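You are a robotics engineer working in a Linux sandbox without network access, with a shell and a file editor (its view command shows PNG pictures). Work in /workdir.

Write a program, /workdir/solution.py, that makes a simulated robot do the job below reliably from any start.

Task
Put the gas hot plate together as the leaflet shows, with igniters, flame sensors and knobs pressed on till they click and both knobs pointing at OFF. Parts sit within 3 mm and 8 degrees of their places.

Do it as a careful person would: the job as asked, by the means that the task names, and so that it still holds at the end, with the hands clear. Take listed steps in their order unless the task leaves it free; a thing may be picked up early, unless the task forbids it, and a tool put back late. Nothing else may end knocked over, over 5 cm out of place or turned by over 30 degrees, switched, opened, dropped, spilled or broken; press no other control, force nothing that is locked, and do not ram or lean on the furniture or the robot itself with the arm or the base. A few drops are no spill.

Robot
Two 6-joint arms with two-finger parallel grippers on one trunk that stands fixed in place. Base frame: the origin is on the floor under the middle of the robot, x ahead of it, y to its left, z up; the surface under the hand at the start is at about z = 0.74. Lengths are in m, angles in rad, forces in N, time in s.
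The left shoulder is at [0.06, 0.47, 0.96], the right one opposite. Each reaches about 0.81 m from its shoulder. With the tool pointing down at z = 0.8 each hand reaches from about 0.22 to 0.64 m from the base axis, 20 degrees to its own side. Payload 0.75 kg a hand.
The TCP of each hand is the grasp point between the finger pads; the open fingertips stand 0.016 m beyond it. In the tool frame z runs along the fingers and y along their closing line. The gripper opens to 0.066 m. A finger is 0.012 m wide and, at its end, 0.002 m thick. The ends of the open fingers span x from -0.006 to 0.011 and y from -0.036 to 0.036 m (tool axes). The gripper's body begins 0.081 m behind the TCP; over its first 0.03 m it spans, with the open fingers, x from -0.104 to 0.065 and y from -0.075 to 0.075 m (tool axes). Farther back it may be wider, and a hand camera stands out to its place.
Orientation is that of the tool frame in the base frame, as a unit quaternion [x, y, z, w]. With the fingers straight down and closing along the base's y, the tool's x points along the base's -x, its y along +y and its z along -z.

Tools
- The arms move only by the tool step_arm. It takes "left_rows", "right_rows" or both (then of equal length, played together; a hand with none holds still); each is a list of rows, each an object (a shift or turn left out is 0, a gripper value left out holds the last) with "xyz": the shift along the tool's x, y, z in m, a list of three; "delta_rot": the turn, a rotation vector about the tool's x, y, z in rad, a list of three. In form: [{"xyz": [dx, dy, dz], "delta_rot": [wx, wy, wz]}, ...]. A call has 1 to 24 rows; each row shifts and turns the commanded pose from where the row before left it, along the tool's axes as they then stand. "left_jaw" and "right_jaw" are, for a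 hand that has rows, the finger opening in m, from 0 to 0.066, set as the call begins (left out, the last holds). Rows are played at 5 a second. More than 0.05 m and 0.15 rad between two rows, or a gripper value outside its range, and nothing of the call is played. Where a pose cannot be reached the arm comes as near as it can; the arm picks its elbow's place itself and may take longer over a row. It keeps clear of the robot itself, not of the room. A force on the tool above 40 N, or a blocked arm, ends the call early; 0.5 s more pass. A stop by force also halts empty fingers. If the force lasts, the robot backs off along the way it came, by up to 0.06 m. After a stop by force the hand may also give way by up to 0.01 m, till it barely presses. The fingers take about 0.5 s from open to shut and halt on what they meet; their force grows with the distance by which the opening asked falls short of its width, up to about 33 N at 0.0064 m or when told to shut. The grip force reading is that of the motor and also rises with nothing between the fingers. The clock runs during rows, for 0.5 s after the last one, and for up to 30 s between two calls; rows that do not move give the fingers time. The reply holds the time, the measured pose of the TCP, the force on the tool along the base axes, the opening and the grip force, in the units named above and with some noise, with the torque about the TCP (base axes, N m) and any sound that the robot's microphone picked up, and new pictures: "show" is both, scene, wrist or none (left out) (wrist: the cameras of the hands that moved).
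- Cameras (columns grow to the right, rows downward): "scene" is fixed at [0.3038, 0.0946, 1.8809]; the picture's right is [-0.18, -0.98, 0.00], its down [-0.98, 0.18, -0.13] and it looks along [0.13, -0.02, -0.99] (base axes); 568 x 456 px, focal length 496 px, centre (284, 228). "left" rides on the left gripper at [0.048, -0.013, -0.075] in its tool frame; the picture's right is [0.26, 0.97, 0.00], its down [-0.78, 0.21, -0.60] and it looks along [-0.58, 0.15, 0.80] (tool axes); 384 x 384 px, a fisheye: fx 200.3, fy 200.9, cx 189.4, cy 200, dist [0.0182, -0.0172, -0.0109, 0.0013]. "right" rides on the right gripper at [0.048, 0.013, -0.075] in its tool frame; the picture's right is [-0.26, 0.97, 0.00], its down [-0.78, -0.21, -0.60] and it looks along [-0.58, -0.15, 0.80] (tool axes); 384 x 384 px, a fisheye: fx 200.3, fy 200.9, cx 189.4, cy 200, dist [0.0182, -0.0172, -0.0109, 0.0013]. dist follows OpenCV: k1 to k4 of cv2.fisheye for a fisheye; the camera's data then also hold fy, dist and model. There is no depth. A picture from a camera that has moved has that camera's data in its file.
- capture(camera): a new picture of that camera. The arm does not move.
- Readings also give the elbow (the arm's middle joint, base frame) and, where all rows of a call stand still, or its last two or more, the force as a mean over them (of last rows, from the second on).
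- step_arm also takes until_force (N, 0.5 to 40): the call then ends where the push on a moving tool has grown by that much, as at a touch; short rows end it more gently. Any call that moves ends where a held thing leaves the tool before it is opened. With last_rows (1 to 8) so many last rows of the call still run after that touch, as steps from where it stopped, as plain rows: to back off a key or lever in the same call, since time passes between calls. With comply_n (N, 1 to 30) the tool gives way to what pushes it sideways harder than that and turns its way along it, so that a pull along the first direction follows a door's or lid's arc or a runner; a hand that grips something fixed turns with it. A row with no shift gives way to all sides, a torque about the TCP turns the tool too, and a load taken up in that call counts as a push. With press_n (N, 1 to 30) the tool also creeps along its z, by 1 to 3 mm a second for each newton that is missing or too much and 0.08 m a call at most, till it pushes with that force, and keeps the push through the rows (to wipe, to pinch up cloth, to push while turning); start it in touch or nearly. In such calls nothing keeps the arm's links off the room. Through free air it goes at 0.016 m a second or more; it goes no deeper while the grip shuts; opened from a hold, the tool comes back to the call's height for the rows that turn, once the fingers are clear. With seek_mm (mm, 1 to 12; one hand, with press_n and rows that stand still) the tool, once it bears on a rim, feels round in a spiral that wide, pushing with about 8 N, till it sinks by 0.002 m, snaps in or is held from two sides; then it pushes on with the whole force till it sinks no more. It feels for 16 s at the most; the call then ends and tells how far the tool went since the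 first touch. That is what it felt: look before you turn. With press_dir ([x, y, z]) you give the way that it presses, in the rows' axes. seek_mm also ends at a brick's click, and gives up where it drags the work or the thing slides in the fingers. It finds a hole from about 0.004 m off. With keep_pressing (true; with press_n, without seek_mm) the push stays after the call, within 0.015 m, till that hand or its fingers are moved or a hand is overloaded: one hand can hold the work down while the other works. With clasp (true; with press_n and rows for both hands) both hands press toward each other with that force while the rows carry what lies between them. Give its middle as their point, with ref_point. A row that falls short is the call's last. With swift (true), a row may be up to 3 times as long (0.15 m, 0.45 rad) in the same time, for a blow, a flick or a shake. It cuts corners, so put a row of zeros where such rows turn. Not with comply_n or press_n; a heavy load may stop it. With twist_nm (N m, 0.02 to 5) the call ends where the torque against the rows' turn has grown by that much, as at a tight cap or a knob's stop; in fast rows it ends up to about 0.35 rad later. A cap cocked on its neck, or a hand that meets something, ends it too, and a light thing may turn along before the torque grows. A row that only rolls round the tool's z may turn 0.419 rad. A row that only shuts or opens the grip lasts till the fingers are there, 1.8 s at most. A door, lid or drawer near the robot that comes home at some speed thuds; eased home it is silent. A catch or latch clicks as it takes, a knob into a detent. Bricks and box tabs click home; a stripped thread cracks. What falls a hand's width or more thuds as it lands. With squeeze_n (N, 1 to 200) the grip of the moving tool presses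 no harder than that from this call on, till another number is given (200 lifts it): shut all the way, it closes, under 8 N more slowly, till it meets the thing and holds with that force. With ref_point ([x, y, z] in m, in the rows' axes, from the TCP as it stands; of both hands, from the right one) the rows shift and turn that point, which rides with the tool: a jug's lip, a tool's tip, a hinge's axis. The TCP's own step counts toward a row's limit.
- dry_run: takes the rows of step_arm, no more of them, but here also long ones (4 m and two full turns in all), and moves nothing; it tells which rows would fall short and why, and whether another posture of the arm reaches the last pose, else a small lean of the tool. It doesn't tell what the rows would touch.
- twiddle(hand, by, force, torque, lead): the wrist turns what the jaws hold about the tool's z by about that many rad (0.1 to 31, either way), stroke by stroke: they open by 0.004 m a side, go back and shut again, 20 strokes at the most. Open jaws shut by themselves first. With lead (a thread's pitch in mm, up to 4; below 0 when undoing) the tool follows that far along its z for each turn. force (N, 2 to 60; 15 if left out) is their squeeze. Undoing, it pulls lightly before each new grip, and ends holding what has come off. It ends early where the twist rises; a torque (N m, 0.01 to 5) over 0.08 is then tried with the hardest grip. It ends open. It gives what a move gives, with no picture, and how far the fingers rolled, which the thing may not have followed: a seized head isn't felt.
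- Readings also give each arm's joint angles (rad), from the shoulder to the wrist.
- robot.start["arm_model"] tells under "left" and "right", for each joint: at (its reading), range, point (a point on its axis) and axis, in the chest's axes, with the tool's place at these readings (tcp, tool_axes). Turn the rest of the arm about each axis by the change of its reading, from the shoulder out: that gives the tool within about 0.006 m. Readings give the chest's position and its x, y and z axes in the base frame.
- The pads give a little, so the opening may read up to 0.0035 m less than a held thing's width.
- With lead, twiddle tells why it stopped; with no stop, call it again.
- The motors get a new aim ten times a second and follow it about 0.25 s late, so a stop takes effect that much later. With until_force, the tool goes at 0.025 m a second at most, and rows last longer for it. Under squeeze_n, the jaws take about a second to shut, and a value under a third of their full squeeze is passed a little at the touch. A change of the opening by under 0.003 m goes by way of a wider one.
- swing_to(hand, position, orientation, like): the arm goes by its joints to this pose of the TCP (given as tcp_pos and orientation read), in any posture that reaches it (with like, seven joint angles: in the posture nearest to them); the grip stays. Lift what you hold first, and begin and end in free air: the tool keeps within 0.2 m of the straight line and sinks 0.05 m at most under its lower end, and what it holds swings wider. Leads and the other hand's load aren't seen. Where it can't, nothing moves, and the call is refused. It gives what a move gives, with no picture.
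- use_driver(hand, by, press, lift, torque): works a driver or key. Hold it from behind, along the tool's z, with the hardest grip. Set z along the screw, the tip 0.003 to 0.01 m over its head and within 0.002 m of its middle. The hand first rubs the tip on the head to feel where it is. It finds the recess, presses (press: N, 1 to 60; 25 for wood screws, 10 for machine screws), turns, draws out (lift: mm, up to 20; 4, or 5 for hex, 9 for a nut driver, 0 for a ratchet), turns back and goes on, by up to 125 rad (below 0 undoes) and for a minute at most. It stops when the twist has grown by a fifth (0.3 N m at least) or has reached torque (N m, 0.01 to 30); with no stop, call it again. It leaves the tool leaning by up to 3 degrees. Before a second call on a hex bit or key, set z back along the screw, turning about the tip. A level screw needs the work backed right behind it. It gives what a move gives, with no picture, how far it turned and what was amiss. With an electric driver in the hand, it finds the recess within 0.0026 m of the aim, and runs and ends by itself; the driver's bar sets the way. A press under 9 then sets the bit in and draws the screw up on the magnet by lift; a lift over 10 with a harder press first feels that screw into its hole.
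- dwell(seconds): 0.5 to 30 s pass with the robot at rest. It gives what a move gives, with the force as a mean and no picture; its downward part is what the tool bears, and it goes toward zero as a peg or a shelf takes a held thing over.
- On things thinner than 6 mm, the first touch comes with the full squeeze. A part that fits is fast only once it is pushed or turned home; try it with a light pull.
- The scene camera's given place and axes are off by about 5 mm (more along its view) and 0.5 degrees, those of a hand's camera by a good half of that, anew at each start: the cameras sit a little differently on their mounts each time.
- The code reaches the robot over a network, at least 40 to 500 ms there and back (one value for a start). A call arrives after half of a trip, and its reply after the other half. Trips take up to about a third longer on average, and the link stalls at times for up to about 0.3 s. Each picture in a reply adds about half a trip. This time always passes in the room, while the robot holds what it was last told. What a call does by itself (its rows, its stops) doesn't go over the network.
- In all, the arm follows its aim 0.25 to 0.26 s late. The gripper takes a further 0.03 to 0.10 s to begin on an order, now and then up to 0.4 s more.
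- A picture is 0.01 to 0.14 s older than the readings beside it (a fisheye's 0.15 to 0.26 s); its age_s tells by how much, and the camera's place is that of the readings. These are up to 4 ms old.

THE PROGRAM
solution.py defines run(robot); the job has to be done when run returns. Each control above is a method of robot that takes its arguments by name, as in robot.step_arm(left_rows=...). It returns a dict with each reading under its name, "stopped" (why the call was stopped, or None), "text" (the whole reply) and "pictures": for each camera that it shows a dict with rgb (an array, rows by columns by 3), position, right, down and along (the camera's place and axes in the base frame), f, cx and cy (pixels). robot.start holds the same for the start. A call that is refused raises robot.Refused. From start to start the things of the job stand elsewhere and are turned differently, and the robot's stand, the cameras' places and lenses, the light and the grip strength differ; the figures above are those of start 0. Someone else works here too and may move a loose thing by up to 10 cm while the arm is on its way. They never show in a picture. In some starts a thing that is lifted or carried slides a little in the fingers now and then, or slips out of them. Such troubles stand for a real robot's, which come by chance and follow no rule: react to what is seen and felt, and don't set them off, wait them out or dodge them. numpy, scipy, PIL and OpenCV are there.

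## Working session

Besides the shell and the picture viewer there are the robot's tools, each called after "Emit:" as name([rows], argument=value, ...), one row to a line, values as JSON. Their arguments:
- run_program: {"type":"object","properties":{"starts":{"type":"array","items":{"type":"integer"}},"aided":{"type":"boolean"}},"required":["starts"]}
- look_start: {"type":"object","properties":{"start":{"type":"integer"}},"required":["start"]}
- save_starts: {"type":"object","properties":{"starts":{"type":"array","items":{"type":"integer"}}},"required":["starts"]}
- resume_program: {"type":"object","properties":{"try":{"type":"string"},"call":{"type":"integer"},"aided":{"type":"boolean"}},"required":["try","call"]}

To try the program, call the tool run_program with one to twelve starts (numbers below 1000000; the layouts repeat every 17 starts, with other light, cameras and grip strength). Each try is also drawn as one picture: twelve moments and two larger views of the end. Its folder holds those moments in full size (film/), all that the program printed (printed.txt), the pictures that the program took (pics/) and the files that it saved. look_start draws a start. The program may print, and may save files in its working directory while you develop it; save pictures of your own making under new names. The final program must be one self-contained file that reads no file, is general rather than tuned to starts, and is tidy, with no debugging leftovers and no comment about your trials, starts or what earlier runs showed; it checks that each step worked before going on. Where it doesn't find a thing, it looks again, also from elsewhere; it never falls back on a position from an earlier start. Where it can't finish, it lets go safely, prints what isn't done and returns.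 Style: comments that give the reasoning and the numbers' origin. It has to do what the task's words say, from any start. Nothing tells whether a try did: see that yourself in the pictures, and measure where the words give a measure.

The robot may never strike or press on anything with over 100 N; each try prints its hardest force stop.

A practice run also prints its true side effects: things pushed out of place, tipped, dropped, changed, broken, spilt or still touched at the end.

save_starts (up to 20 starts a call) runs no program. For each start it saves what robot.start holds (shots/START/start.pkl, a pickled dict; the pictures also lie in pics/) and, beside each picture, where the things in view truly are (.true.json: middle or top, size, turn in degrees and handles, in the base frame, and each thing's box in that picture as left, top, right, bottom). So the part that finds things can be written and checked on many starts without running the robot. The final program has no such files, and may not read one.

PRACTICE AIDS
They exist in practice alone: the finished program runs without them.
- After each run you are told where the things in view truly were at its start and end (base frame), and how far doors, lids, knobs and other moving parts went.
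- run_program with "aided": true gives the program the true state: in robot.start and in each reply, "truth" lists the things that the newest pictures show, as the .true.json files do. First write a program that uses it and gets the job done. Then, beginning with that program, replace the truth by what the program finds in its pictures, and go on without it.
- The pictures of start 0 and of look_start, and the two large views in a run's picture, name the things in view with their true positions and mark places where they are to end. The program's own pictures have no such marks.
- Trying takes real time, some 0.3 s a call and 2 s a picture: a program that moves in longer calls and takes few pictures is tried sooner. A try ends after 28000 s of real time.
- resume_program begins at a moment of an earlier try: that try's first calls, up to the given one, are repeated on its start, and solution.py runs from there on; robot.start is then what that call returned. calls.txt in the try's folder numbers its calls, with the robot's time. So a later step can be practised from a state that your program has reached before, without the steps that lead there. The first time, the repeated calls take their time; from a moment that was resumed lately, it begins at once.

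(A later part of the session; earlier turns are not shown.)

```bash
cd /workdir && cat src/d_fit.py src/e_arm.py
```

```text
# ---------------------------------------------------------------- pictures and fitting

class View:
    """A picture with its lens. pose is the camera's; fingers masks the hand that bears it."""

    def __init__(self, picture):
        axes = np.array([picture['right'], picture['down'], picture['along']]).T
        self.read = frame(Rotation.from_matrix(axes).as_matrix(), picture['position'])
        self.pose, self.rgb = self.read, picture['rgb']
        self.focal = np.array([picture['f'], picture.get('fy', picture['f'])])
        self.centre = np.array([picture['cx'], picture['cy']]) - 0.5
        self.bends = np.r_[1, picture['dist']] if picture.get('model') == 'fisheye' else None
        self.clear = np.zeros(self.rgb.shape[:2], bool)
        self.clear[3:-3, 3:-3] = True
        if self.bends is not None:
            # A fisheye's picture is black beyond about 212 px and smeared just inside that.
            rows, columns = np.indices(self.clear.shape)
            self.clear &= np.hypot(columns - self.centre[0], rows - self.centre[1]) < 208
        self.lens, self.hand, self.blinds = self.clear.copy(), None, []

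    def pixels(self, points):
        """Projects points that are given in the camera's frame."""
        if self.bends is None:
            return points[..., :2] / np.maximum(points[..., 2:], 1e-3) * self.focal + self.centre
        r = np.maximum(np.hypot(points[..., 0], points[..., 1]), 1e-9)
        angle = np.minimum(np.arctan2(r, points[..., 2]), 1.5)
        bent = angle * np.polyval(self.bends[::-1], angle * angle)
        return points[..., :2] * (bent / r)[..., None] * self.focal + self.centre

    def project(self, points):
        return self.pixels(at(inv(self.pose), points))

    def shows(self, uv):
        index = np.clip(np.rint(uv).astype(int), 0, np.array(self.clear.shape[::-1]) - 1)
        return self.clear[index[..., 1], index[..., 0]]

    @functools.lru_cache(18)
    def slopes(self, blur):
        """Colour gradients, scaled so that a clean edge reads about as high as its step."""
        smooth = cv2.GaussianBlur(self.rgb.astype(np.float32), (0, 0), blur)
        smooth *= 1.25 * np.hypot(blur, 0.9)
        return cv2.Sobel(smooth, -1, 1, 0, ksize=1), cv2.Sobel(smooth, -1, 0, 1, ksize=1)


def sample(image, uv):
    uv = uv.astype(np.float32)
    return cv2.remap(image, uv[..., 0], uv[..., 1], cv2.INTER_LINEAR, borderMode=cv2.BORDER_REPLICATE)


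def unhidden(points, eye, things):
    """Which points no thing, a (shape, pose), hides from the eye."""
    seen = np.ones(len(points), bool)
    for shape, pose in things:
        back = inv(pose)
        for solid in shape:
            if seen.any():
                seen[seen] = ~solid.hides(at(back, points[seen]), at(back, eye))
    return seen


class Edges:
    """The outline of a shape at a pose, as far as one view shows it, some pixels apart."""

    def __init__(self, view, shape, pose, others, gap):
        self.view, eye = view, at(inv(pose), pos(view.pose))
        runs = [run for solid in shape
                for run in solid.outline(eye, gap * norm(eye - solid.centre) / view.focal[0])]
        points, tangents, normals, tones = map(np.concatenate, zip(*runs))
        uv = view.project(at(pose, points))
        keep = view.shows(uv)
        # Lifted a little off their solid, so that they don't hide themselves.
        keep[keep] = unhidden(at(pose, (points + 0.15 * MM * normals)[keep]), pos(view.pose),
                              [(shape, pose), *others, *view.blinds])
        self.count = int(keep.sum())
        self.points, self.tones, self.uv = points[keep], tones[keep], uv[keep]
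        self.along = unit(view.project(at(pose, self.points + 1e-5 * tangents[keep])) - self.uv)
        across = self.along[:, ::-1] * [1, -1]
        outward = view.project(at(pose, self.points + 1e-5 * normals[keep])) - self.uv
        self.out = across * np.where((outward * across).sum(1) < 0, -1, 1)[:, None]

    def contrast(self, uv, blur):
        """The step in the expected tone across and along the outline, at rows of pixels."""
        gx, gy = (sample(slope, uv) for slope in self.view.slopes(blur))
        steps = []
        for way in np.float32([self.out, self.along]):
            step = gx * way[:, None, :1] + gy * way[:, None, 1:]
            steps.append(np.where((self.tones == ANY)[:, None], np.sqrt(np.einsum('ijk,ijk->ij', step, step) / 3),
                                  -np.einsum('ijk,ik->ij', step, TONES[self.tones])))
        return steps[0], np.abs(steps[1])

    def motion(self, pose, pivot):
        """The pixels at a pose, and how they move with a shift and a turn about the pivot."""
        points = at(pose, self.points)
        uv = self.view.project(points)
        slope = np.stack([(self.view.project(points + 1e-5 * axis) - uv) / 1e-5 for axis in (X, Y, Z)], -1)
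        return uv, np.concatenate([slope, np.cross((points - pivot)[:, None], slope)], -1)

    def measure(self, span):
        """Finds each point's edge within span pixels, preferring strong and near ones."""
        steps = np.arange(-span - 1, span + 1.01, 0.5)
        uv = self.uv[:, None] + steps[:, None] * self.out[:, None]
        across, along = np.mean([self.contrast(uv + k * self.along[:, None], 0.7) for k in (-.8, .8)], 0)
        inner = across[:, 1:-1]
        peaks = (inner >= across[:, :-2]) & (inner > across[:, 2:]) & (inner > 1.3 * along[:, 1:-1])
        merit = peaks * np.sqrt(np.maximum(inner, 0)) * np.exp(-(steps[1:-1] / span) ** 2)
        best = merit.argmax(1) + 1
        a, b, c = (across[np.arange(self.count), best + k] for k in (-1, 0, 1))
        offset = steps[best] + 0.25 * np.clip((a - c) / np.minimum(a - 2 * b + c, -1e-6), -1, 1)
        self.found = self.uv + self.out * offset[:, None]
        # Grain makes steps of a few grey levels; one of 10 counts half.
        self.weight = (merit.max(1) > 0) * b * b / (b * b + 100)


class Fit:
    """Fits a shape's pose to views, starting from a guess with a covariance about a pivot."""

    def __init__(self, views, shape, guess, cov, others=(), pivot=None):
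        self.views, self.shape, self.others = views, shape, others
        self.guess = self.pose = guess
        self.cov, self.information = cov, np.linalg.inv(cov)
        self.pivot = pos(guess) if pivot is None else pivot
        self.quality = self.support = 0.0
        self.merit = -np.inf    # ranks rival fits: outline found, less outline missed

    def edges(self, gap):
        edges = [Edges(view, self.shape, self.pose, self.others, gap) for view in self.views]
        return [e for e in edges if e.count]

    def offset(self):
        """Shift of the pivot and turn from the guess to the fitted pose."""
        change = self.pose @ inv(self.guess)
        return np.r_[at(change, self.pivot) - self.pivot, rvec(change)]

    def doubt(self):
        """How many pixels the outline may lie off its guess."""
        root = np.linalg.cholesky(self.cov)
        slopes = [e.motion(self.pose, self.pivot)[1] @ root for e in self.edges(10)]
        return np.sqrt(np.median((np.vstack(slopes) ** 2).sum((1, 2)))) if slopes else 0.0

    def search(self, tries=400, steps=12):
        """Random search, narrowing on the best tries while the pictures get sharper."""
        random, cov, prior = np.random.default_rng(0), self.cov, np.linalg.inv(self.cov)
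        best = self.offset()[None]
        for step in range(steps):
            if step % 4 == 0:
                edges, centre = self.edges(5), self.offset()
                motions = [e.motion(self.pose, self.pivot + centre[:3]) for e in edges]
                if not edges:
                    break
            root = np.linalg.cholesky(cov + 1e-4 * self.cov)
            poses = np.vstack([best, best.mean(0) + random.standard_normal((tries, 6)) @ root.T])
            score = -0.5 * ((poses @ prior) * poses).sum(1)
            for e, (uv, slope) in zip(edges, motions):
                scatter = np.sqrt(np.median(((slope @ root) ** 2).sum((1, 2))))
                blur = min(blur for blur in (1.2, 2, 3, 4.5, 7) if blur == 7 or blur > scatter / 3)
                across, along = e.contrast(uv[:, None] + (slope @ (poses - centre).T).transpose(0, 2, 1), blur)
                step_height = np.maximum(across - 0.7 * along, 0)
                score += (step_height / (step_height + 20) - 0.2).sum(0)
            best = poses[np.argsort(-score)[:tries // 16]]
            cov = 1.3 * np.cov(best.T)
            self.pose, self.merit = about(best[0], self.pivot) @ self.guess, score.max()
        return self

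    def settle(self, spans=(4, 3, 2, 1.5)):
        """Robust least squares on the nearest edges. quality is the share of them that fit."""
        prior = np.linalg.inv(self.cov)
        for span in spans:
            edges = self.edges(2.5)
            for e in edges:
                e.measure(span)
            for _ in range(3):
                offset = self.offset()
                pivot, self.information, pull = self.pivot + offset[:3], prior.copy(), -prior @ offset
                self.support = 0.0
                for e in edges:
                    uv, slope = e.motion(self.pose, pivot)
                    miss = ((e.found - uv) * e.out).sum(1)
                    slope = np.einsum('ij,ijk->ik', e.out, slope)
                    weight = e.weight / (1 + (miss / (0.45 * span)) ** 2) ** 2
                    self.information += slope.T @ (slope * weight[:, None])
                    pull += slope.T @ (weight * miss)
                    self.support += (e.weight * (np.abs(miss) < 1.2)).sum()
                self.pose = about(np.linalg.solve(self.information, pull), pivot) @ self.pose
            count = sum(e.count for e in edges)
            # Fewer than 20 points fit anywhere.
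            self.quality, self.merit = self.support / max(20, count), self.support - 0.5 * count
        return self


# ---------------------------------------------------------------- arms

class Chain:
    """An arm's kinematics: waist, shoulder, elbow, forearm roll, wrist pitch, tool roll."""

    REAL = [0, 1, 3, 4, 5, 6]    # the robot lists a seventh joint, which doesn't move

    def __init__(self, start, side):
        model = start['arm_model'][side]
        points = np.array(model['point'])[self.REAL] + start['chest position']
        self.shoulder = points[1]
        self.upper, self.fore = norm(points[2] - points[1]), norm(points[4] - points[2])
        self.hand = norm(np.add(model['tcp'], start['chest position']) - points[4])
        # The upper arm is cranked: it leans forward by this much at a reading of zero.
        self.crank = np.pi - np.arccos(unit(points[1] - points[2]) @ unit(points[4] - points[2]))
        self.crank = model['at'][3] - self.crank
        self.limits = np.array(model['range'])[self.REAL]
        self.signs = np.array([-1, 1, 1, -1, 1, -1]) if side == 'left' else np.ones(6)

    def pose(self, q):
        waist, upper, fore = rot(Z * q[0]), q[1] + self.crank, q[1] + q[2]
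        R = waist @ rot(Y * fore) @ rot(Z * q[3]) @ rot(Y * q[4]) @ rot(Z * q[5])
        wrist = [self.upper * np.sin(upper) + self.fore * np.sin(fore), 0,
                 self.upper * np.cos(upper) + self.fore * np.cos(fore)]
        return frame(R, self.shoulder + waist @ wrist + self.hand * R[:, 2])

    def joints(self, pose, near=None):
        """The elbow-up joints nearest to near, else those with the wrist pitched forward.
        A pose too far off gives the stretched arm."""
        wrist = pos(pose) - self.hand * pose[:3, 2] - self.shoulder
        cos = (wrist @ wrist - self.upper ** 2 - self.fore ** 2) / (2 * self.upper * self.fore)
        elbow, waist = np.arccos(np.clip(cos, -1, 1)), np.arctan2(wrist[1], wrist[0])
        upper = (np.arctan2(np.hypot(wrist[0], wrist[1]), wrist[2])
                 - np.arctan2(self.fore * np.sin(elbow), self.upper + self.fore * np.cos(elbow)))
        W = (rot(Z * waist) @ rot(Y * (upper + elbow))).T @ pose[:3, :3]
        roll, pitch = np.arctan2(W[1, 2], W[0, 2]), np.arccos(np.clip(W[2, 2], -1, 1))
        spin = np.arctan2(W[2, 1], -W[2, 0])
        if near is None:
            near = np.zeros(6)
        elif abs(wrap(roll - near[3])) > np.pi / 2:
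            roll, pitch, spin = roll + np.pi, -pitch, spin + np.pi
        return np.array([waist, upper - self.crank, elbow + self.crank,
                         near[3] + wrap(roll - near[3]), pitch, near[5] + wrap(spin - near[5])])

    def slopes(self, q):
        """How the tool shifts and turns with each joint, a column for each."""
        return np.array([between(self.pose(q), self.pose(q + 1e-6 * joint)) for joint in np.eye(6)]).T / 1e-6

    def loads(self, q):
        """Levers (m) by which the arm's weight bears on each joint."""
        upper, fore = self.upper * np.sin(q[1] + self.crank), self.fore * np.sin(q[1] + q[2])
        hand = self.hand * (np.sin(q[1] + q[2]) * np.cos(q[4]) + np.cos(q[1] + q[2]) * np.sin(q[4]) * np.cos(q[3]))
        return np.array([0, upper + 0.55 * fore + 0.2 * hand, fore + 0.4 * hand, -hand * np.sin(q[3]), hand, 0])


class Arm:
    """Moves one arm along true poses, making up for its errors and its joints' friction."""

    # At rest a joint reads off its aim by LAG[0] + LAG[1] * lever after turning forward, and
    # by LAG[2] + LAG[3] * lever after turning back (rad; fitted to both arms at many postures).
    LAG = np.array([[-2.5, -3, 0, -2.5, -3.7, -3.5], [0, 21, 0, 100, 45, 0],
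                    [1, 11, 11, 2.5, 3.9, 2.5], [0, 94, 0, 60, 35, 0]]) * 1e-3

    STIFFNESS = np.array([43, 265, 227, 10, 37, 10])    # N m per rad, from pushes on the table

    def __init__(self, robot, side, errors):
        self.robot, self.side, self.chain = robot, side, Chain(robot.start, side)
        self.errors = errors           # joint zeros, base, camera mount, sag, the rest: see Rig
        self.note(robot.start)
        self.aim = self.read           # the pose that the rows have commanded so far
        self.adrift = True             # whether that is known only roughly
        self.nominal_mount = inv(self.read) @ View(robot.start['pictures'][side]).read
        self.way = np.ones(6)          # 1 where a joint last turned forward, else -1
        self.learned = np.zeros((2, 6))
        self.clicked = False
        self.seen_at = self.q          # the joints at the last picture
        self.grip = None               # what it holds, and how

    def note(self, reply):
        self.reply = reply
        self.read = frame(Rotation.from_quat(reply[self.side + '_orientation']).as_matrix(),
                          reply[self.side + '_tcp_pos'])
        coarse = np.array(reply[self.side + '_joint angles'])[Chain.REAL] * self.chain.signs
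        self.q = self.chain.joints(self.read, coarse)
        self.jaw = reply[self.side + '_gripper_width']

    def slack(self, q):
        return self.errors[:6] + np.r_[0, self.errors[18:20], 0, 0, 0] * self.chain.loads(q)

    def pose_at(self, q):
        pose = about(self.errors[6:12], self.chain.shoulder) @ self.chain.pose(q + self.slack(q))
        return moved(pose, self.errors[20:])

    def joints_for(self, pose, near=None):
        pose = inv(about(self.errors[6:12], self.chain.shoulder)) @ moved(pose, -self.errors[20:])
        q = self.chain.joints(pose, near)
        return q - self.slack(q)

    @property
    def pose(self):
        return self.pose_at(self.q)

    @property
    def holds(self):
        """Whether the shut fingers have anything between them; the ring's wall reads 1.8 mm."""
        return self.jaw > 0.8 * MM

    @property
    def mount(self):
        return moved(self.nominal_mount, self.errors[12:18])

    def lag(self, q):
        forward, back = self.LAG[::2] + self.LAG[1::2] * self.chain.loads(q) + self.learned
        return np.where(self.way > 0, forward, back)

    def rows_to(self, aim):
        """Rows that take the commanded pose there, within a row's 0.05 m and 0.15 rad."""
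        begin, change = self.aim, between(self.aim, aim)
        count = int(max(norm(change[:3]) / 0.048, norm(change[3:]) / 0.145)) + 1
        rows = []
        for k in range(1, count + 1):
            last, self.aim = self.aim, moved(begin, change * k / count)
            step = inv(last) @ self.aim
            rows.append({'xyz': pos(step).tolist(), 'delta_rot': rvec(step).tolist()})
        return rows

    def play(self, rows, jaw=None, picture=False, **options):
        """Plays rows and tells whether all of them ran."""
        if jaw is not None:
            options[self.side + '_jaw'] = float(np.clip(jaw, 0, JAW_OPEN))
        for first in range(0, len(rows), 24):
            show = 'wrist' if picture and first + 24 >= len(rows) else 'none'
            options[self.side + '_rows'] = rows[first:first + 24]
            self.note(self.robot.step_arm(show=show, **options))
            for sound in re.findall('snap|click|pop', self.reply.get('heard', '')):
                self.clicked = sound != 'pop'
            if self.reply['stopped'] or 'out of reach' in self.reply['text']:
                # The rows no longer tell where the command stands; it is near the reading.
                self.aim, self.adrift = self.read, True
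                return False
        return True

    def swing(self, q):
        """Goes to these joints in free air. Unlike rows, this sets the command outright."""
        aim = self.chain.pose(q - self.lag(q))
        like = np.insert(q * self.chain.signs, 2, 0).tolist()
        try:
            self.note(self.robot.swing_to(hand=self.side, position=pos(aim).tolist(), like=like,
                                          orientation=Rotation.from_matrix(aim[:3, :3]).as_quat().tolist()))
        except self.robot.Refused:
            return
        self.adrift = bool(self.reply['stopped'])
        self.aim = self.read if self.adrift else aim

    def follow(self, path, rest=0, **options):
        """Goes through joint positions, one for each row, and rests for some rows."""
        rows, last = [], self.q
        for q in path:
            self.way = np.where(np.abs(q - last) > 0.0005, np.sign(q - last), self.way)
            rows += self.rows_to(self.chain.pose(q - self.lag(q)))
            last = q
        done = self.play(rows + [STILL] * rest, **options)
        if done and rest:
            miss = np.clip(self.q - last, -0.015, 0.015)
            self.learned = (self.learned + miss * (0.45 + 0.25 * np.outer([1, -1], self.way))).clip(-0.025, 0.025)
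        return done

    def line(self, poses, step=0.03, begin=None):
        """Joint positions along straight lines through poses."""
        path = [self.q if begin is None else begin]
        for pose in poses:
            here = self.pose_at(path[-1])
            change = between(here, pose)
            count = int(max(norm(change[:3]) / step, norm(change[3:]) / (4 * step))) + 1
            for k in range(1, count + 1):
                path.append(self.joints_for(moved(here, change * k / count), path[-1]))
        return path[1:]

    def travel(self, goal, level, jaw=None, **options):
        """Up, across by the joints and down to the goal; hand and load pass above the level."""
        dots = np.vstack([solid.corners for solid in fingers(JAW_OPEN) + BODY])
        if self.grip:
            dots = np.vstack([dots, at(self.grip.pose, self.grip.part.kind.dots)])

        def raised(pose):
            return shift(Z * max(0, level - at(pose, dots)[:, 2].min())) @ pose

        path = self.line([raised(self.pose)], 0.04)
        if self.adrift:
            self.follow(path)
            self.swing(path[-1])
            path = [self.q]
        first, last = path[-1], self.joints_for(raised(goal))
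        count = int(np.abs((last - first) * [1, 1, 1, 0.7, 0.7, 0.7]).max() / 0.08) + 1
        for q in np.linspace(first, last, count + 1)[1:-1]:
            path.append(self.joints_for(raised(self.pose_at(q)), q))
        return self.follow(path + [last] + self.line([goal], 0.02, last), jaw=jaw, **options)

    def creep(self, goal, step):
        """Joint positions for a short move. The shoulder's friction is worth 25 mm of command,
        so it isn't turned back for a trifle: the other joints stand in for it."""
        q = self.joints_for(goal, self.q)
        back = self.q[1] - q[1]
        if 0 < back < 0.012:
            slopes = self.chain.slopes(q) / np.array([0.3 * MM, 0.3 * MM, MM, DEG, DEG, DEG])[:, None]
            q += back * np.insert(np.linalg.lstsq(np.delete(slopes, 1, 1), -slopes[:, 1], rcond=None)[0], 1, 1)
        return list(np.linspace(self.q, q, 2 + int(norm(pos(goal) - pos(self.pose)) / step))[1:])

    def ease(self, goal, picture=False):
        """A short, slow move. Each one scatters by about half a millimetre, so it tries again."""
        for _ in range(4):
            if not self.follow(self.creep(goal, 0.008), rest=2):
                return False
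            if norm((pos(goal) - pos(self.pose)) * [1, 1, 0.5]) < 0.8 * MM:
                break
        return not picture or self.play([STILL], picture=True)

    def land(self, goal):
        """Sinks to the goal, aims so far beyond it that the soft joints push with 2 N, and
        takes the push back, so that the hand stays put when it lets go."""
        path = self.creep(goal, 0.003)
        self.follow(path + [path[-1] - 2 * self.chain.slopes(path[-1])[2] / self.STIFFNESS] * 3)
        return self.follow([self.q] * 2)

    def seek(self, force):
        """Feels round for the hole that lies below and pushes the part home."""
        self.play([STILL] * 2, press_n=force, press_dir=(-self.read[2, :3]).tolist(), seek_mm=4)
        self.aim, self.adrift = self.read, True

    def withdraw(self, distance, **options):
        """Goes straight up with a load, else out along the open fingers."""
        way = Z if self.grip else way_out(self.pose)
        return self.follow(self.line([shift(way * distance) @ self.pose], 0.007), rest=2, **options)

    def heading_to(self, point):
        return np.arctan2(*(point - self.chain.shoulder)[1::-1])


STILL = {'xyz': [0, 0, 0]}
```

```bash
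cd /workdir && cat src/f_rig.py src/g_find.py src/h_plan.py
```

```text
# ---------------------------------------------------------------- calibration

class Rig:
    """A Kalman filter for the arms' and cameras' errors and the places of case and board.

    Every picture is fitted to the outlines of the case, the mat and the fingers. Fixed joint
    zeros, base pose, camera mount and sag then explain the readings to about 1 mm; what is
    left goes into a shift of the hand that fades as the arm moves on.
    """

    ARMS = {'left': slice(0, 26), 'right': slice(26, 52)}
    SCENE, CASE, BOARD = slice(52, 58), slice(58, 61), slice(61, 64)
    REST = np.array([0.8 * MM] * 3 + [0.17 * DEG] * 3)

    def __init__(self, robot):
        self.robot, self.state = robot, np.zeros(64)
        # The task gives 2 to 6 degrees for the hands and 5 mm and 0.5 degrees for the cameras.
        arm = np.r_[[0.02] * 3, [0.045] * 3, [0.005] * 3, [0.008] * 3, [0.0035] * 3, [0.004] * 3,
                    0.03, 0.03, self.REST]
        self.cov = np.diag(np.r_[arm, arm, 0.005, 0.005, 0.015, [0.009] * 3, np.ones(6)] ** 2)
        self.arms = {side: Arm(robot, side, self.state[part]) for side, part in self.ARMS.items()}

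    def reset(self, thing, place):
        """Starts afresh from a rough place: twice the pitch of the search that gave it."""
        self.state[thing] = place
        self.cov[thing, :] = self.cov[:, thing] = 0
        self.cov[thing, thing] = np.diag([8 * MM, 8 * MM, 2 * DEG]) ** 2

    @property
    def case(self):
        x, y, yaw = self.state[self.CASE]
        return frame(rot(Z * yaw), (x, y, CASE_Z))

    @property
    def board(self):
        x, y, yaw = self.state[self.BOARD]
        return frame(rot(Z * yaw), (x, y, BOARD_Z))

    def camera(self, view):
        if view.hand is None:
            return moved(view.read, self.state[self.SCENE])
        return view.hand.pose_at(view.q) @ view.hand.mount

    def observe(self, view, shape, place, others=(), least=0.45, pixels=25):
        """Fits a shape that stands at place(). Tells whether the fit is good, and then learns from it."""
        view.pose, guess = self.camera(view), place()
        slopes = np.zeros((6, len(self.state)))
        for i, value in enumerate(self.state.copy()):
            self.state[i] += 1e-6
            change = view.pose @ inv(self.camera(view)) @ place() @ inv(guess)
            self.state[i] = value
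            slopes[:, i] = between(view.pose, change @ view.pose) / 1e-6
        cov = slopes @ self.cov @ slopes.T + spread(0.02, 0.01)
        fit = Fit([view], shape, guess, cov, others, pos(view.pose))
        if fit.doubt() > 1.5:
            fit.search()
        fit.settle((3, 2, 1.5))
        if fit.quality < least or fit.support < pixels:
            return False
        gain = self.cov @ slopes.T @ np.linalg.inv(cov)
        self.state += gain @ fit.offset()
        self.cov -= gain @ (cov - np.linalg.inv(fit.information)) @ gain.T
        view.pose = self.camera(view)
        return True

    def view(self, arm):
        """The arm's newest picture, at the camera pose that the filter expects."""
        view = View(arm.reply['pictures'][arm.side])
        view.hand, view.q, view.jaw = arm, arm.q, arm.jaw
        rest = slice(self.ARMS[arm.side].stop - 6, self.ARMS[arm.side].stop)
        kept, arm.seen_at = 0.9 * np.exp(-norm(arm.q - arm.seen_at) / 0.8), arm.q
        self.state[rest] *= kept
        self.cov[rest] *= kept
        self.cov[:, rest] *= kept
        self.cov[rest, rest] += np.diag(self.REST ** 2) * (1 - kept ** 2)
        view.pose = self.camera(view)
        return view

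    def mask_fingers(self, view):
        mask, t = np.zeros(view.clear.shape, np.uint8), np.linspace(0, 1, 7)[:, None, None, None]
        for solid in fingers(view.jaw):
            chords = (solid.corners[:, None] * t + solid.corners * (1 - t)).reshape(-1, 3)
            uv = view.pixels(at(inv(view.hand.mount), chords))
            cv2.fillConvexPoly(mask, cv2.convexHull(np.rint(uv).astype(np.int32)), 1)
        view.clear &= cv2.dilate(mask, np.ones((5, 5), np.uint8)) == 0
        view.clear[368:] = False    # the gripper's body


# ---------------------------------------------------------------- finding things

def grid(low, high, pitch, z=0.0):
    x, y = np.meshgrid(np.arange(low[0], high[0], pitch), np.arange(low[1], high[1], pitch), indexing='ij')
    return np.dstack([x, y, np.full_like(x, z)])


def log_colours(view, points):
    """In logarithms, differences between places don't depend on exposure or colour cast."""
    uv = view.project(points)
    return np.log(sample(view.rgb.astype(np.float32), uv) + 8), view.shows(uv)


def beyond(points, pose, half):
    """How far points lie outside a rectangle, seen from above; below zero inside."""
    return (np.abs(at(inv(pose), points)[..., :2]) - half).max(-1)


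def floor_under(points, rig, inset=0.0):
    return np.select([beyond(points, rig.case, CASE_HALF) < -inset, beyond(points, rig.board, BOARD_HALF) < -inset],
                     [CASE_Z, BOARD_Z], TABLE_Z)


def find_rectangle(view, z, half, tone, around, reach):
    """x, y and yaw at which a rectangle's inside has most more of a tone than its outside."""
    pitch = 4 * MM
    points = grid(around - 0.7, around + 0.7, pitch, z)
    image, seen = log_colours(view, points)
    image = image @ TONES[tone]
    image = np.clip(image, *np.percentile(image[seen], (50, 96)))
    image = (image - image.min()) * seen
    near = np.abs(points[..., :2] - around).max(-1) < reach
    offsets, best = grid([-0.48] * 2, [0.481] * 2, pitch), (-np.inf,)
    for yaw in np.arange(-30, 31, 2) * DEG:
        outside = beyond(offsets, turn(Z * yaw), half)
        inner, outer = (-0.03 < outside) & (outside < 0), (0 < outside) & (outside < 0.03)
        score = np.where(near, cv2.filter2D(image, -1, inner / inner.sum() - outer / outer.sum()), -1)
        best = max(best, (score.max(), *points.reshape(-1, 3)[score.argmax(), :2], yaw))
    return np.array(best[1:])


# Brightness, red over green and green over blue, as logarithms of the ratio to the mat's.
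COLOUR_AXES = np.array([[1 / 3, 1, 0], [1 / 3, -1, 1], [1 / 3, 0, -1]], np.float32)
COLOURS = {ANY: ((0.2, 0.24, -0.11), (2, 0.12, 0.15)), DARK: ((-0.6, 0.25, -0.12), (0.6, 0.1, 0.12)),
           LIGHT: ((0.65, 0.21, -0.1), (0.35, 0.1, 0.12)), BRASS: ((-0.1, 0.42, 0.68), (0.8, 0.2, 0.35)),
           COPPER: ((-0.35, 0.52, 0.25), (0.5, 0.2, 0.25))}


class Overview:
    """Views blended into one picture from above, in colours relative to the mat's.
    The loose parts that are known already are left out."""

    PITCH = 2 * MM

    def __init__(self, bench, views, height):
        rig = bench.rig
        known = np.vstack([np.zeros(3)] + [at(part.pose, part.kind.dots) for part in bench.parts if part.seat is None])
        self.points = at(rig.board, grid((-0.25, -0.60), (0.32, 0.50), self.PITCH))
        floor = floor_under(self.points, rig)
        self.points[..., 2] = np.where(floor == CASE_Z, CASE_Z + 0.012, BOARD_Z) + height
        total, self.weight = np.zeros(self.points.shape, np.float32), np.full(floor.shape, 1e-6, np.float32)
        for view in map(copy.copy, views):
            covered = np.zeros(view.clear.shape, np.uint8)
            uv = view.project(known)
            covered[tuple(np.rint(uv[view.shows(uv)]).astype(int).T[::-1])] = 1
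            view.clear = view.clear & (cv2.dilate(covered, np.ones((5, 5) if view.hand else (3, 3), np.uint8)) == 0)
            colours, seen = log_colours(view, self.points)
            seen[seen] = unhidden(self.points[seen], pos(view.pose), [(CASE[:2], rig.case)])
            mat = seen & (floor == BOARD_Z)
            if mat.sum() > 500:
                # Near, steep views count most; each fades out toward its borders.
                sight = pos(view.pose) - self.points
                sharpness = view.focal[0] * MM * sight[..., 2] / (sight * sight).sum(-1)
                fade = cv2.distanceTransform(seen.astype(np.uint8), cv2.DIST_L2, 3).clip(0, 8) / 8
                weight = (fade ** 2 * sharpness ** 3 * (1 if view.hand else 0.1)).astype(np.float32)
                total += (colours - np.median(colours[mat], 0)) * weight[..., None]
                self.weight += weight
        nearest = ndimage.distance_transform_edt(self.weight < 1e-3, return_distances=False, return_indices=True)
        self.image = (total / self.weight[..., None])[tuple(nearest)]

    def score(self, kind):
        """How well a round patch of the kind's colour stands out on nearly all sides."""
        body, *around = (radius * MM / self.PITCH for radius in kind.radii)
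        image = cv2.GaussianBlur(self.image, (0, 0), 0.7) @ COLOUR_AXES
        mean, deviation = COLOURS[kind.tone]
        likely = np.exp(-0.5 * (((image - mean) / deviation) ** 2).sum(-1)) * (self.weight > 1e-3)
        steps = []
        for angle in evenly(16):
            def slid(picture, radius):
                way = np.c_[np.eye(2), radius * np.array([np.cos(angle), np.sin(angle)])]
                return cv2.warpAffine(picture.astype(np.float32), way, picture.shape[1::-1])
            own = slid(image, body)
            step = np.min([np.linalg.norm(own - slid(image, radius), axis=-1) for radius in around], 0)
            steps.append(slid(likely, body) * step / (step + 0.2))
        return np.sort(steps, 0)[2:9].mean(0)


def is_bare_head(kind, fit):
    """Whether a supposed cap is a head, which has nearly the same outline. The logarithm
    of green over blue is about 0.1 on a cap and 0.85 on brass."""
    top = at(fit.pose, kind.dots[None, kind.dots[:, 2] > kind.height - MM])
    tints = np.vstack([colours[seen] for colours, seen in (log_colours(view, top) for view in fit.views)])
    return kind in CAPS and len(tints) > 0 and np.median(tints @ COLOUR_AXES[:, 2]) > 0.5


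class Part:
    def __init__(self, kind, pose):
        self.kind, self.pose, self.seat, self.clicked = kind, pose, None, False

    @property
    def middle(self):
        return at(self.pose, self.kind.middle)


class Bench:
    """What lies where."""

    def __init__(self, rig):
        self.rig, self.parts = rig, []
        self.mishaps = []      # the arms and holds that have failed with the present part
        self.dismissed = []    # the parts that weren't where they were thought to be

    def loose(self, kind):
        return [part for part in self.parts if part.kind is kind and part.seat is None]

    def seated(self, seat):
        return next((part for part in self.parts if part.seat is seat), None)

    def dismiss(self, part):
        self.parts.remove(part)
        self.dismissed.append(part)

    def letdowns(self, kind, pose):
        """How often a part of the kind was sought in vain at this place."""
        return sum(part.kind is kind and apart(part.middle, at(pose, kind.middle)) < 0.012 for part in self.dismissed)

    def follow_case(self):
        for part in self.parts:
            if part.seat is not None:
                part.pose = self.rig.case @ part.seat

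    def near(self, point, reach, but=None):
        """The things that may hide something around a point."""
        things = [(CASE if beyond(point, self.rig.case, CASE_HALF) < 0 else CASE[:2], self.rig.case)]
        if beyond(point, self.rig.board, BOARD_HALF) > 0:
            things.append((BOARD, self.rig.board))
        return things + [(part.kind.shape, part.pose) for part in self.parts
                         if part is not but and norm(part.middle - point) < reach + part.kind.radius]

    def dots(self, but=None):
        """Points on the case and on the parts."""
        return np.vstack([at(self.rig.case, CASE_DOTS)]
                         + [at(part.pose, part.kind.dots) for part in self.parts if part is not but])

    def unlikely(self, kind, pose, prop):
        """Counts against a pose that floats higher than a prop could hold it, or sticks in board
        or case by more than a fit errs."""
        depth = max(-solid.distance(at(inv(place) @ pose, kind.dots))
                    for solid, place in ((BOARD[0], self.rig.board), (CASE[1], self.rig.case)))
        gap = self.gap_under(kind, pose)
        return 0.5 * ((gap - np.clip(gap, 0, prop)) / (1.5 * MM)) ** 2 + 3 * max(0, depth / MM - 1) ** 2

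    def gap_under(self, kind, pose):
        dots = at(pose, kind.dots)
        # What is near a step may be on either side of it; no part lies above the floor at its middle.
        floor = np.minimum(floor_under(dots, self.rig, 2 * MM), floor_under(dots.mean(0), self.rig))
        return (dots[:, 2] - floor).min()

    def lowered(self, kind, axes, point):
        pose = frame(axes, point) @ shift(-kind.middle)
        return shift(-Z * self.gap_under(kind, pose)) @ pose

    def spot(self, kind, views, point, but=None):
        """The best fit near a point, among all the ways in which the kind can lie."""
        views = [view for view in views if view.shows(view.project(point))]
        views = sorted(views, key=lambda view: norm(pos(view.pose) - point) / view.focal[0])[:3]
        if not views:
            return Fit(views, kind.shape, shift(point), np.eye(6))
        others, finalists, dots = self.near(point, kind.radius + 0.03, but), [], self.dots(but)
        # A part that has fallen may lie on whatever stands here.
        under = dots[apart(dots, point) < kind.radius, 2] - floor_under(point, self.rig)
        for lean, prop in itertools.product(kind.leans, {0.0, under[under > 2 * MM].max(initial=0)}):
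            # On its foot or on its side a part lies level; over an edge its slant is open.
            level = not (prop or 0 < lean < 1)
            cov = spread((5, 5, 1.5), (1, 1, 10)) if level else spread((5, 5, 3 + prop / MM / 3), (9, 9, 10))
            fits = []
            for toward, yaw in itertools.product(evenly(12 if lean > 1 else 6 if lean else 1), kind.yaws):
                pose = self.lowered(kind, rot(rot(Z * toward) @ Y * lean) @ rot(Z * yaw), point)
                pose = shift(Z * prop / 2) @ pose
                fits.append(Fit(views[:2], kind.shape, pose, cov, others, at(pose, kind.middle)).search(128, 4))
            fits = sorted(fits, key=lambda fit: -fit.merit)[:3]
            if but and prop and not lean:
                fits.append(Fit(views, kind.shape, but.pose, spread(2, 4), others, but.middle))
            for fit in fits:
                fit.views = views
                fit.search().settle()
            if lean > 1:
                # A lying pin looks much the same end for end.
                pose = max(fits, key=lambda fit: fit.merit).pose
                pose = about(np.r_[0, 0, 0, Z * np.pi], at(pose, 0.77 * kind.middle)) @ pose
                fits.append(Fit(views, kind.shape, pose, cov / 4, others, at(pose, kind.middle)).search().settle())
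            for fit in fits:
                fit.merit -= self.unlikely(kind, fit.pose, prop) + 3 * (lean > 0) + 3 * (prop > 0)
            finalists += fits
        best = max(finalists, key=lambda fit: fit.merit)
        best.quality *= not is_bare_head(kind, best)
        return best

    def missing(self, kind):
        return len(kind.seats) - sum(part.kind is kind for part in self.parts)

    def candidates(self, kind, score, points, views):
        """Fits the kind where its colour stands out most, till enough fits are beyond doubt."""
        peaks = (score == ndimage.maximum_filter(score, 11)) & (score > max(0.1, 0.4 * score.max()))
        sure = 0
        for count, i in enumerate(np.argsort(-score[peaks])[:10]):
            if sure >= self.missing(kind) and count > self.missing(kind) + (kind.radius < 0.03):
                return
            fit = self.spot(kind, views, points[peaks][i])
            # A few edge points fit anywhere, and from afar a pin has few; so colour counts too.
            share = fit.quality * fit.support / (fit.support + 10) - 0.15 * self.letdowns(kind, fit.pose)
            sure += share > (0.6 if 0.01 < kind.radius < 0.03 else 0.45)
            yield share + score[peaks][i], kind, fit

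    def find(self, views, around=None):
        """Looks for the missing parts, everywhere or only for clear ones around a point.
        Large ones go first, as they hide others; those that look alike compete for places."""
        for lot in ((*HEADS, GRATE, RING), (*CAPS, KNOB), (IGNITER, SENSOR)):
            lot, finds = [kind for kind in lot if self.missing(kind)], []
            if not lot:
                continue
            overviews = [Overview(self, views, height * MM) for height in (-4, 8, 20)]
            points = overviews[1].points
            if around is None:
                usual = (beyond(points, self.rig.board, BOARD_HALF) < 0.05) & (points[..., 2] < CASE_Z)
                odds = np.where(usual & self.free(points), 1, 0.7)
            else:
                odds = np.clip(1 - (apart(points, around) / 0.2) ** 2, 0, 1)
            # The rounded edge of the case shines like an igniter.
            odds[np.abs(beyond(points, self.rig.case, CASE_HALF) + 0.006) < 0.006] *= 0.3
            for kind in lot:
                score = np.max([overview.score(kind) for overview in overviews], 0) * odds * self.free(points, kind)
                finds += self.candidates(kind, score, points, views)
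            for _, kind, fit in sorted(finds, key=lambda find: -find[0]):
                least = 0.28 if around is None else kind.chance + 0.1 * self.letdowns(kind, fit.pose)
                clear = fit.quality > least and fit.support > 12
                if clear and self.missing(kind) and self.free(at(fit.pose, kind.middle), kind):
                    self.parts.append(Part(kind, fit.pose))

    def free(self, points, kind=None, but=None):
        """Which places are on the table and not taken by a known part. A part of a given kind
        may have fallen into a hollow one, or onto one of another colour."""
        x, y, _ = np.moveaxis(at(inv(self.rig.board), points), -1, 0)
        free = (x > TABLE_FRONT) & (x < LEAFLET_FOOT) & (y < TABLE_LEFT)
        for part in self.parts:
            if part is not but and (kind in (None, part.kind) or part.kind.tone == kind.tone and part.kind is not GRATE):
                free &= apart(points, part.middle) > part.kind.radius
        return free


# ---------------------------------------------------------------- planning

def way_out(tool):
    """Upward, as far as the open fingers allow: square to their closing line."""
    return unit(Z - tool[:3, 1] * tool[2, 1])


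def squared_up(kind, pose):
    """A round part's frame may be turned at will; this one makes its y level, if it leans."""
    if not kind.round:
        return pose
    ahead = pose[:3, :3].T @ (-Z if lean_of(pose) > 10 * DEG else X)
    return pose @ turn(Z * np.arctan2(ahead[1], ahead[0]))


class Planner:
    """Chooses arm, hold and place for moving one part. Costs are infinite for what can't be."""

    # The joints' ends with a margin, an elbow that stays bent and a wrist that never lines up
    # with the forearm: there the rows would swing the arm round.
    LOW = np.array([-1.8, -1.2, 0.55, -2.3, 0.27, -2.92])
    HIGH = np.array([1.8, 1.18, 2.65, 2.3, 2.08, 2.92])

    def __init__(self, bench, part):
        self.bench, self.part, self.rig = bench, part, bench.rig
        self.dots = bench.dots(but=part)

    def strain(self, arm, tool):
        """The cost of the joints' posture at a pose, on the way out of it and high above it."""
        q, costs = None, []
        for offset in (0 * Z, way_out(tool) * HOVER, Z * max(0.05, 0.92 - tool[2, 3])):
            q = arm.joints_for(shift(offset) @ tool, q)
            room = np.minimum(q - self.LOW, self.HIGH - q)
            if room.min() < 0:
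                return np.inf
            costs.append(((1 - room / 0.3).clip(0) ** 2).sum() + 0.15 * q[3] ** 2 + 0.05 * q[5] ** 2)
        return 2 * np.mean(costs)

    def gaps(self, tool, jaw, dots):
        """How near the wedges, and the rest of the hand, come to anything."""
        solids, local = fingers(jaw) + BODY, at(inv(tool), dots)
        for group, own in zip((solids[:2], solids[2:]), hand_dots(jaw)):
            near = local[((local > own.min(0) - 0.02) & (local < own.max(0) + 0.02)).all(1)]
            gap = min(solid.distance(near) for solid in group)
            for bulk, pose in ((CASE_BULK, self.rig.case), (BOARD_BULK, self.rig.board), (ROOM_BULK, EYE)):
                placed = at(inv(pose) @ tool, own)
                gap = min(gap, *(solid.distance(placed) for solid in bulk))
            yield gap

    def crowding(self, tool, jaw, pose):
        """The cost of the open hand at a part with this pose, and on its way out."""
        dots = np.vstack([self.dots, at(pose, self.part.kind.dots)])
        dots = dots[np.linalg.norm(dots - pos(tool), axis=1) < 0.2]
        worst = 0.0
        for out in (0, 0.012, 0.03):
            tips, rest = self.gaps(shift(way_out(tool) * out) @ tool, jaw, dots)
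            if tips < 0.5 * MM or rest < 2 * MM:
                return np.inf
            worst = max(worst, 3 * max(0, 1 - tips / 0.005) ** 2 + 4 * max(0, 1 - rest / 0.018) ** 2)
        return worst

    def reach(self, arm, hold, jaw, pose, bound=np.inf):
        """Cost and tool pose for the best of the part's turns; hold is the tool in its frame."""
        tools = [pose @ each @ hold for each in self.part.kind.turns]
        # With the closing line level, the fingers meet the part together.
        strains = [self.strain(arm, tool) + 3 * tool[2, 1] ** 2 for tool in tools]
        best = np.inf, None
        for i in np.argsort(strains):
            if strains[i] >= min(best[0], bound):
                break
            cost = strains[i] + self.crowding(tools[i], jaw, pose)
            if cost < best[0]:
                best = cost, tools[i]
        return best

    def grasps(self, pose):
        """All ways to take the part at a pose, the cheapest first."""
        pose, grasps = squared_up(self.part.kind, pose), []
        for arm, hold in itertools.product(self.rig.arms.values(), self.part.kind.holds):
            cost, tool = self.reach(arm, hold.pose, hold.jaw, pose)
            if tool is not None:
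                grasps.append(Move(cost + hold.cost + 2 * self.bench.mishaps.count((arm, hold)), arm, hold, tool))
        return sorted(grasps, key=lambda grasp: grasp.cost)

    def move(self, grasps, end, bound=np.inf):
        """The best of the grasps with which the part can be set down at a pose."""
        best = Move(bound)
        for grasp in grasps:
            if grasp.cost < best.cost:
                cost = self.reach(grasp.arm, grasp.hold.pose, grasp.hold.jaw, end, best.cost - grasp.cost)[0]
                if grasp.cost + cost < best.cost:
                    best = grasp._replace(cost=grasp.cost + cost)
        return best

    def spots(self, arm):
        """Free, flat places, first those where the arm can take the part with any tilt."""
        kind, rig = self.part.kind, self.rig
        points = at(rig.board, grid(-BOARD_HALF, BOARD_HALF, 0.01).reshape(-1, 3))
        points[:, 2] = floor_under(points, rig)
        standing = np.vstack([self.dots[self.dots[:, 2] > CASE_Z + MM], self.dots[len(CASE_DOTS):],
                              at(rig.board, np.c_[PEGS, 0 * PEGS[:, 0]] * MM)])
        room = np.min([-beyond(points, rig.board, BOARD_HALF) - 0.01, np.abs(beyond(points, rig.case, CASE_HALF)),
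                       KDTree(standing[:, :2]).query(points[:, :2])[0]], 0) - kind.radius
        cost = (np.abs(apart(points, arm.chain.shoulder) - 0.52) / 0.04
                + apart(points, self.part.middle) / 0.1 - np.minimum(room, 0.025) / 0.01)
        cost[(room < 0.008) | ~self.bench.free(points, but=self.part)] = np.inf
        while np.isfinite(cost.min()):
            point = points[cost.argmin()]
            cost[np.linalg.norm(points - point, axis=1) < 0.025] = np.inf
            yield frame(rot(Z * yaw_of(rig.case)), point)

    def route(self, seat):
        """The next move toward a seat: straight there, or to a spot for a better hold."""
        target, grasps = self.rig.case @ seat, self.grasps(self.part.pose)
        best = self.move(grasps, target)
        if best.cost > DETOUR and grasps:
            arm = min(self.rig.arms.values(), key=lambda arm: norm(pos(target) - arm.chain.shoulder))
            firsts = [self.move(grasps[:8], spot, best.cost - DETOUR / 2)._replace(spot=spot)
                      for spot in itertools.islice(self.spots(arm), 80)]
            # Setting down costs half a detour; spots further down the list cost a little more.
            for _, first in sorted(enumerate(firsts), key=lambda pair: pair[1].cost + 0.05 * pair[0])[:4]:
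                if first.arm:
                    cost = first.cost + DETOUR / 2 + self.move(self.grasps(first.spot), target).cost
                    if cost < best.cost:
                        best = first._replace(cost=cost)
        return best

    def landing(self, arm, seat):
        """Where a held part is to go, and the tool's pose there. If it sits too badly in the
        fingers for its place, that is a free spot: upright if possible, else as it hangs."""
        grip, kind = arm.grip, self.part.kind
        if seat is not None and grip.failures < 3:
            place = self.rig.case @ seat if grip.move.spot is None else grip.move.spot
            tool = self.reach(arm, inv(grip.pose), grip.move.hold.jaw, place)[1]
            if tool is not None:
                return grip.move.spot, tool
        spots = list(itertools.islice(self.spots(arm), 40))
        hanging = pointing(arm.heading_to(self.part.middle), 15 * DEG) @ grip.pose[:3, :3]
        spots += [self.bench.lowered(kind, hanging, pos(spot)) for spot in spots]
        # A part that has slid up past the fingertips can only be let go a little above the floor.
        for spot in [shift(Z * gap * MM) @ spot for gap in (0, 5, 12) for spot in spots]:
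            tool = self.reach(arm, inv(grip.pose), grip.move.hold.jaw, spot)[1]
            if tool is not None:
                return spot, tool
        return None, None


Move = collections.namedtuple('Move', 'cost arm hold tool spot', defaults=[None] * 4)
HOVER = 0.045   # how far from a hold the hand stops for a first look
DETOUR = 8      # beyond this cost, setting the part down for a new hold is worth a thought


@functools.lru_cache(16)
def hand_dots(jaw):
    solids = fingers(jaw) + BODY
    return [np.vstack([solid.dots() for solid in group]) for group in (solids[:2], solids[2:])]
```

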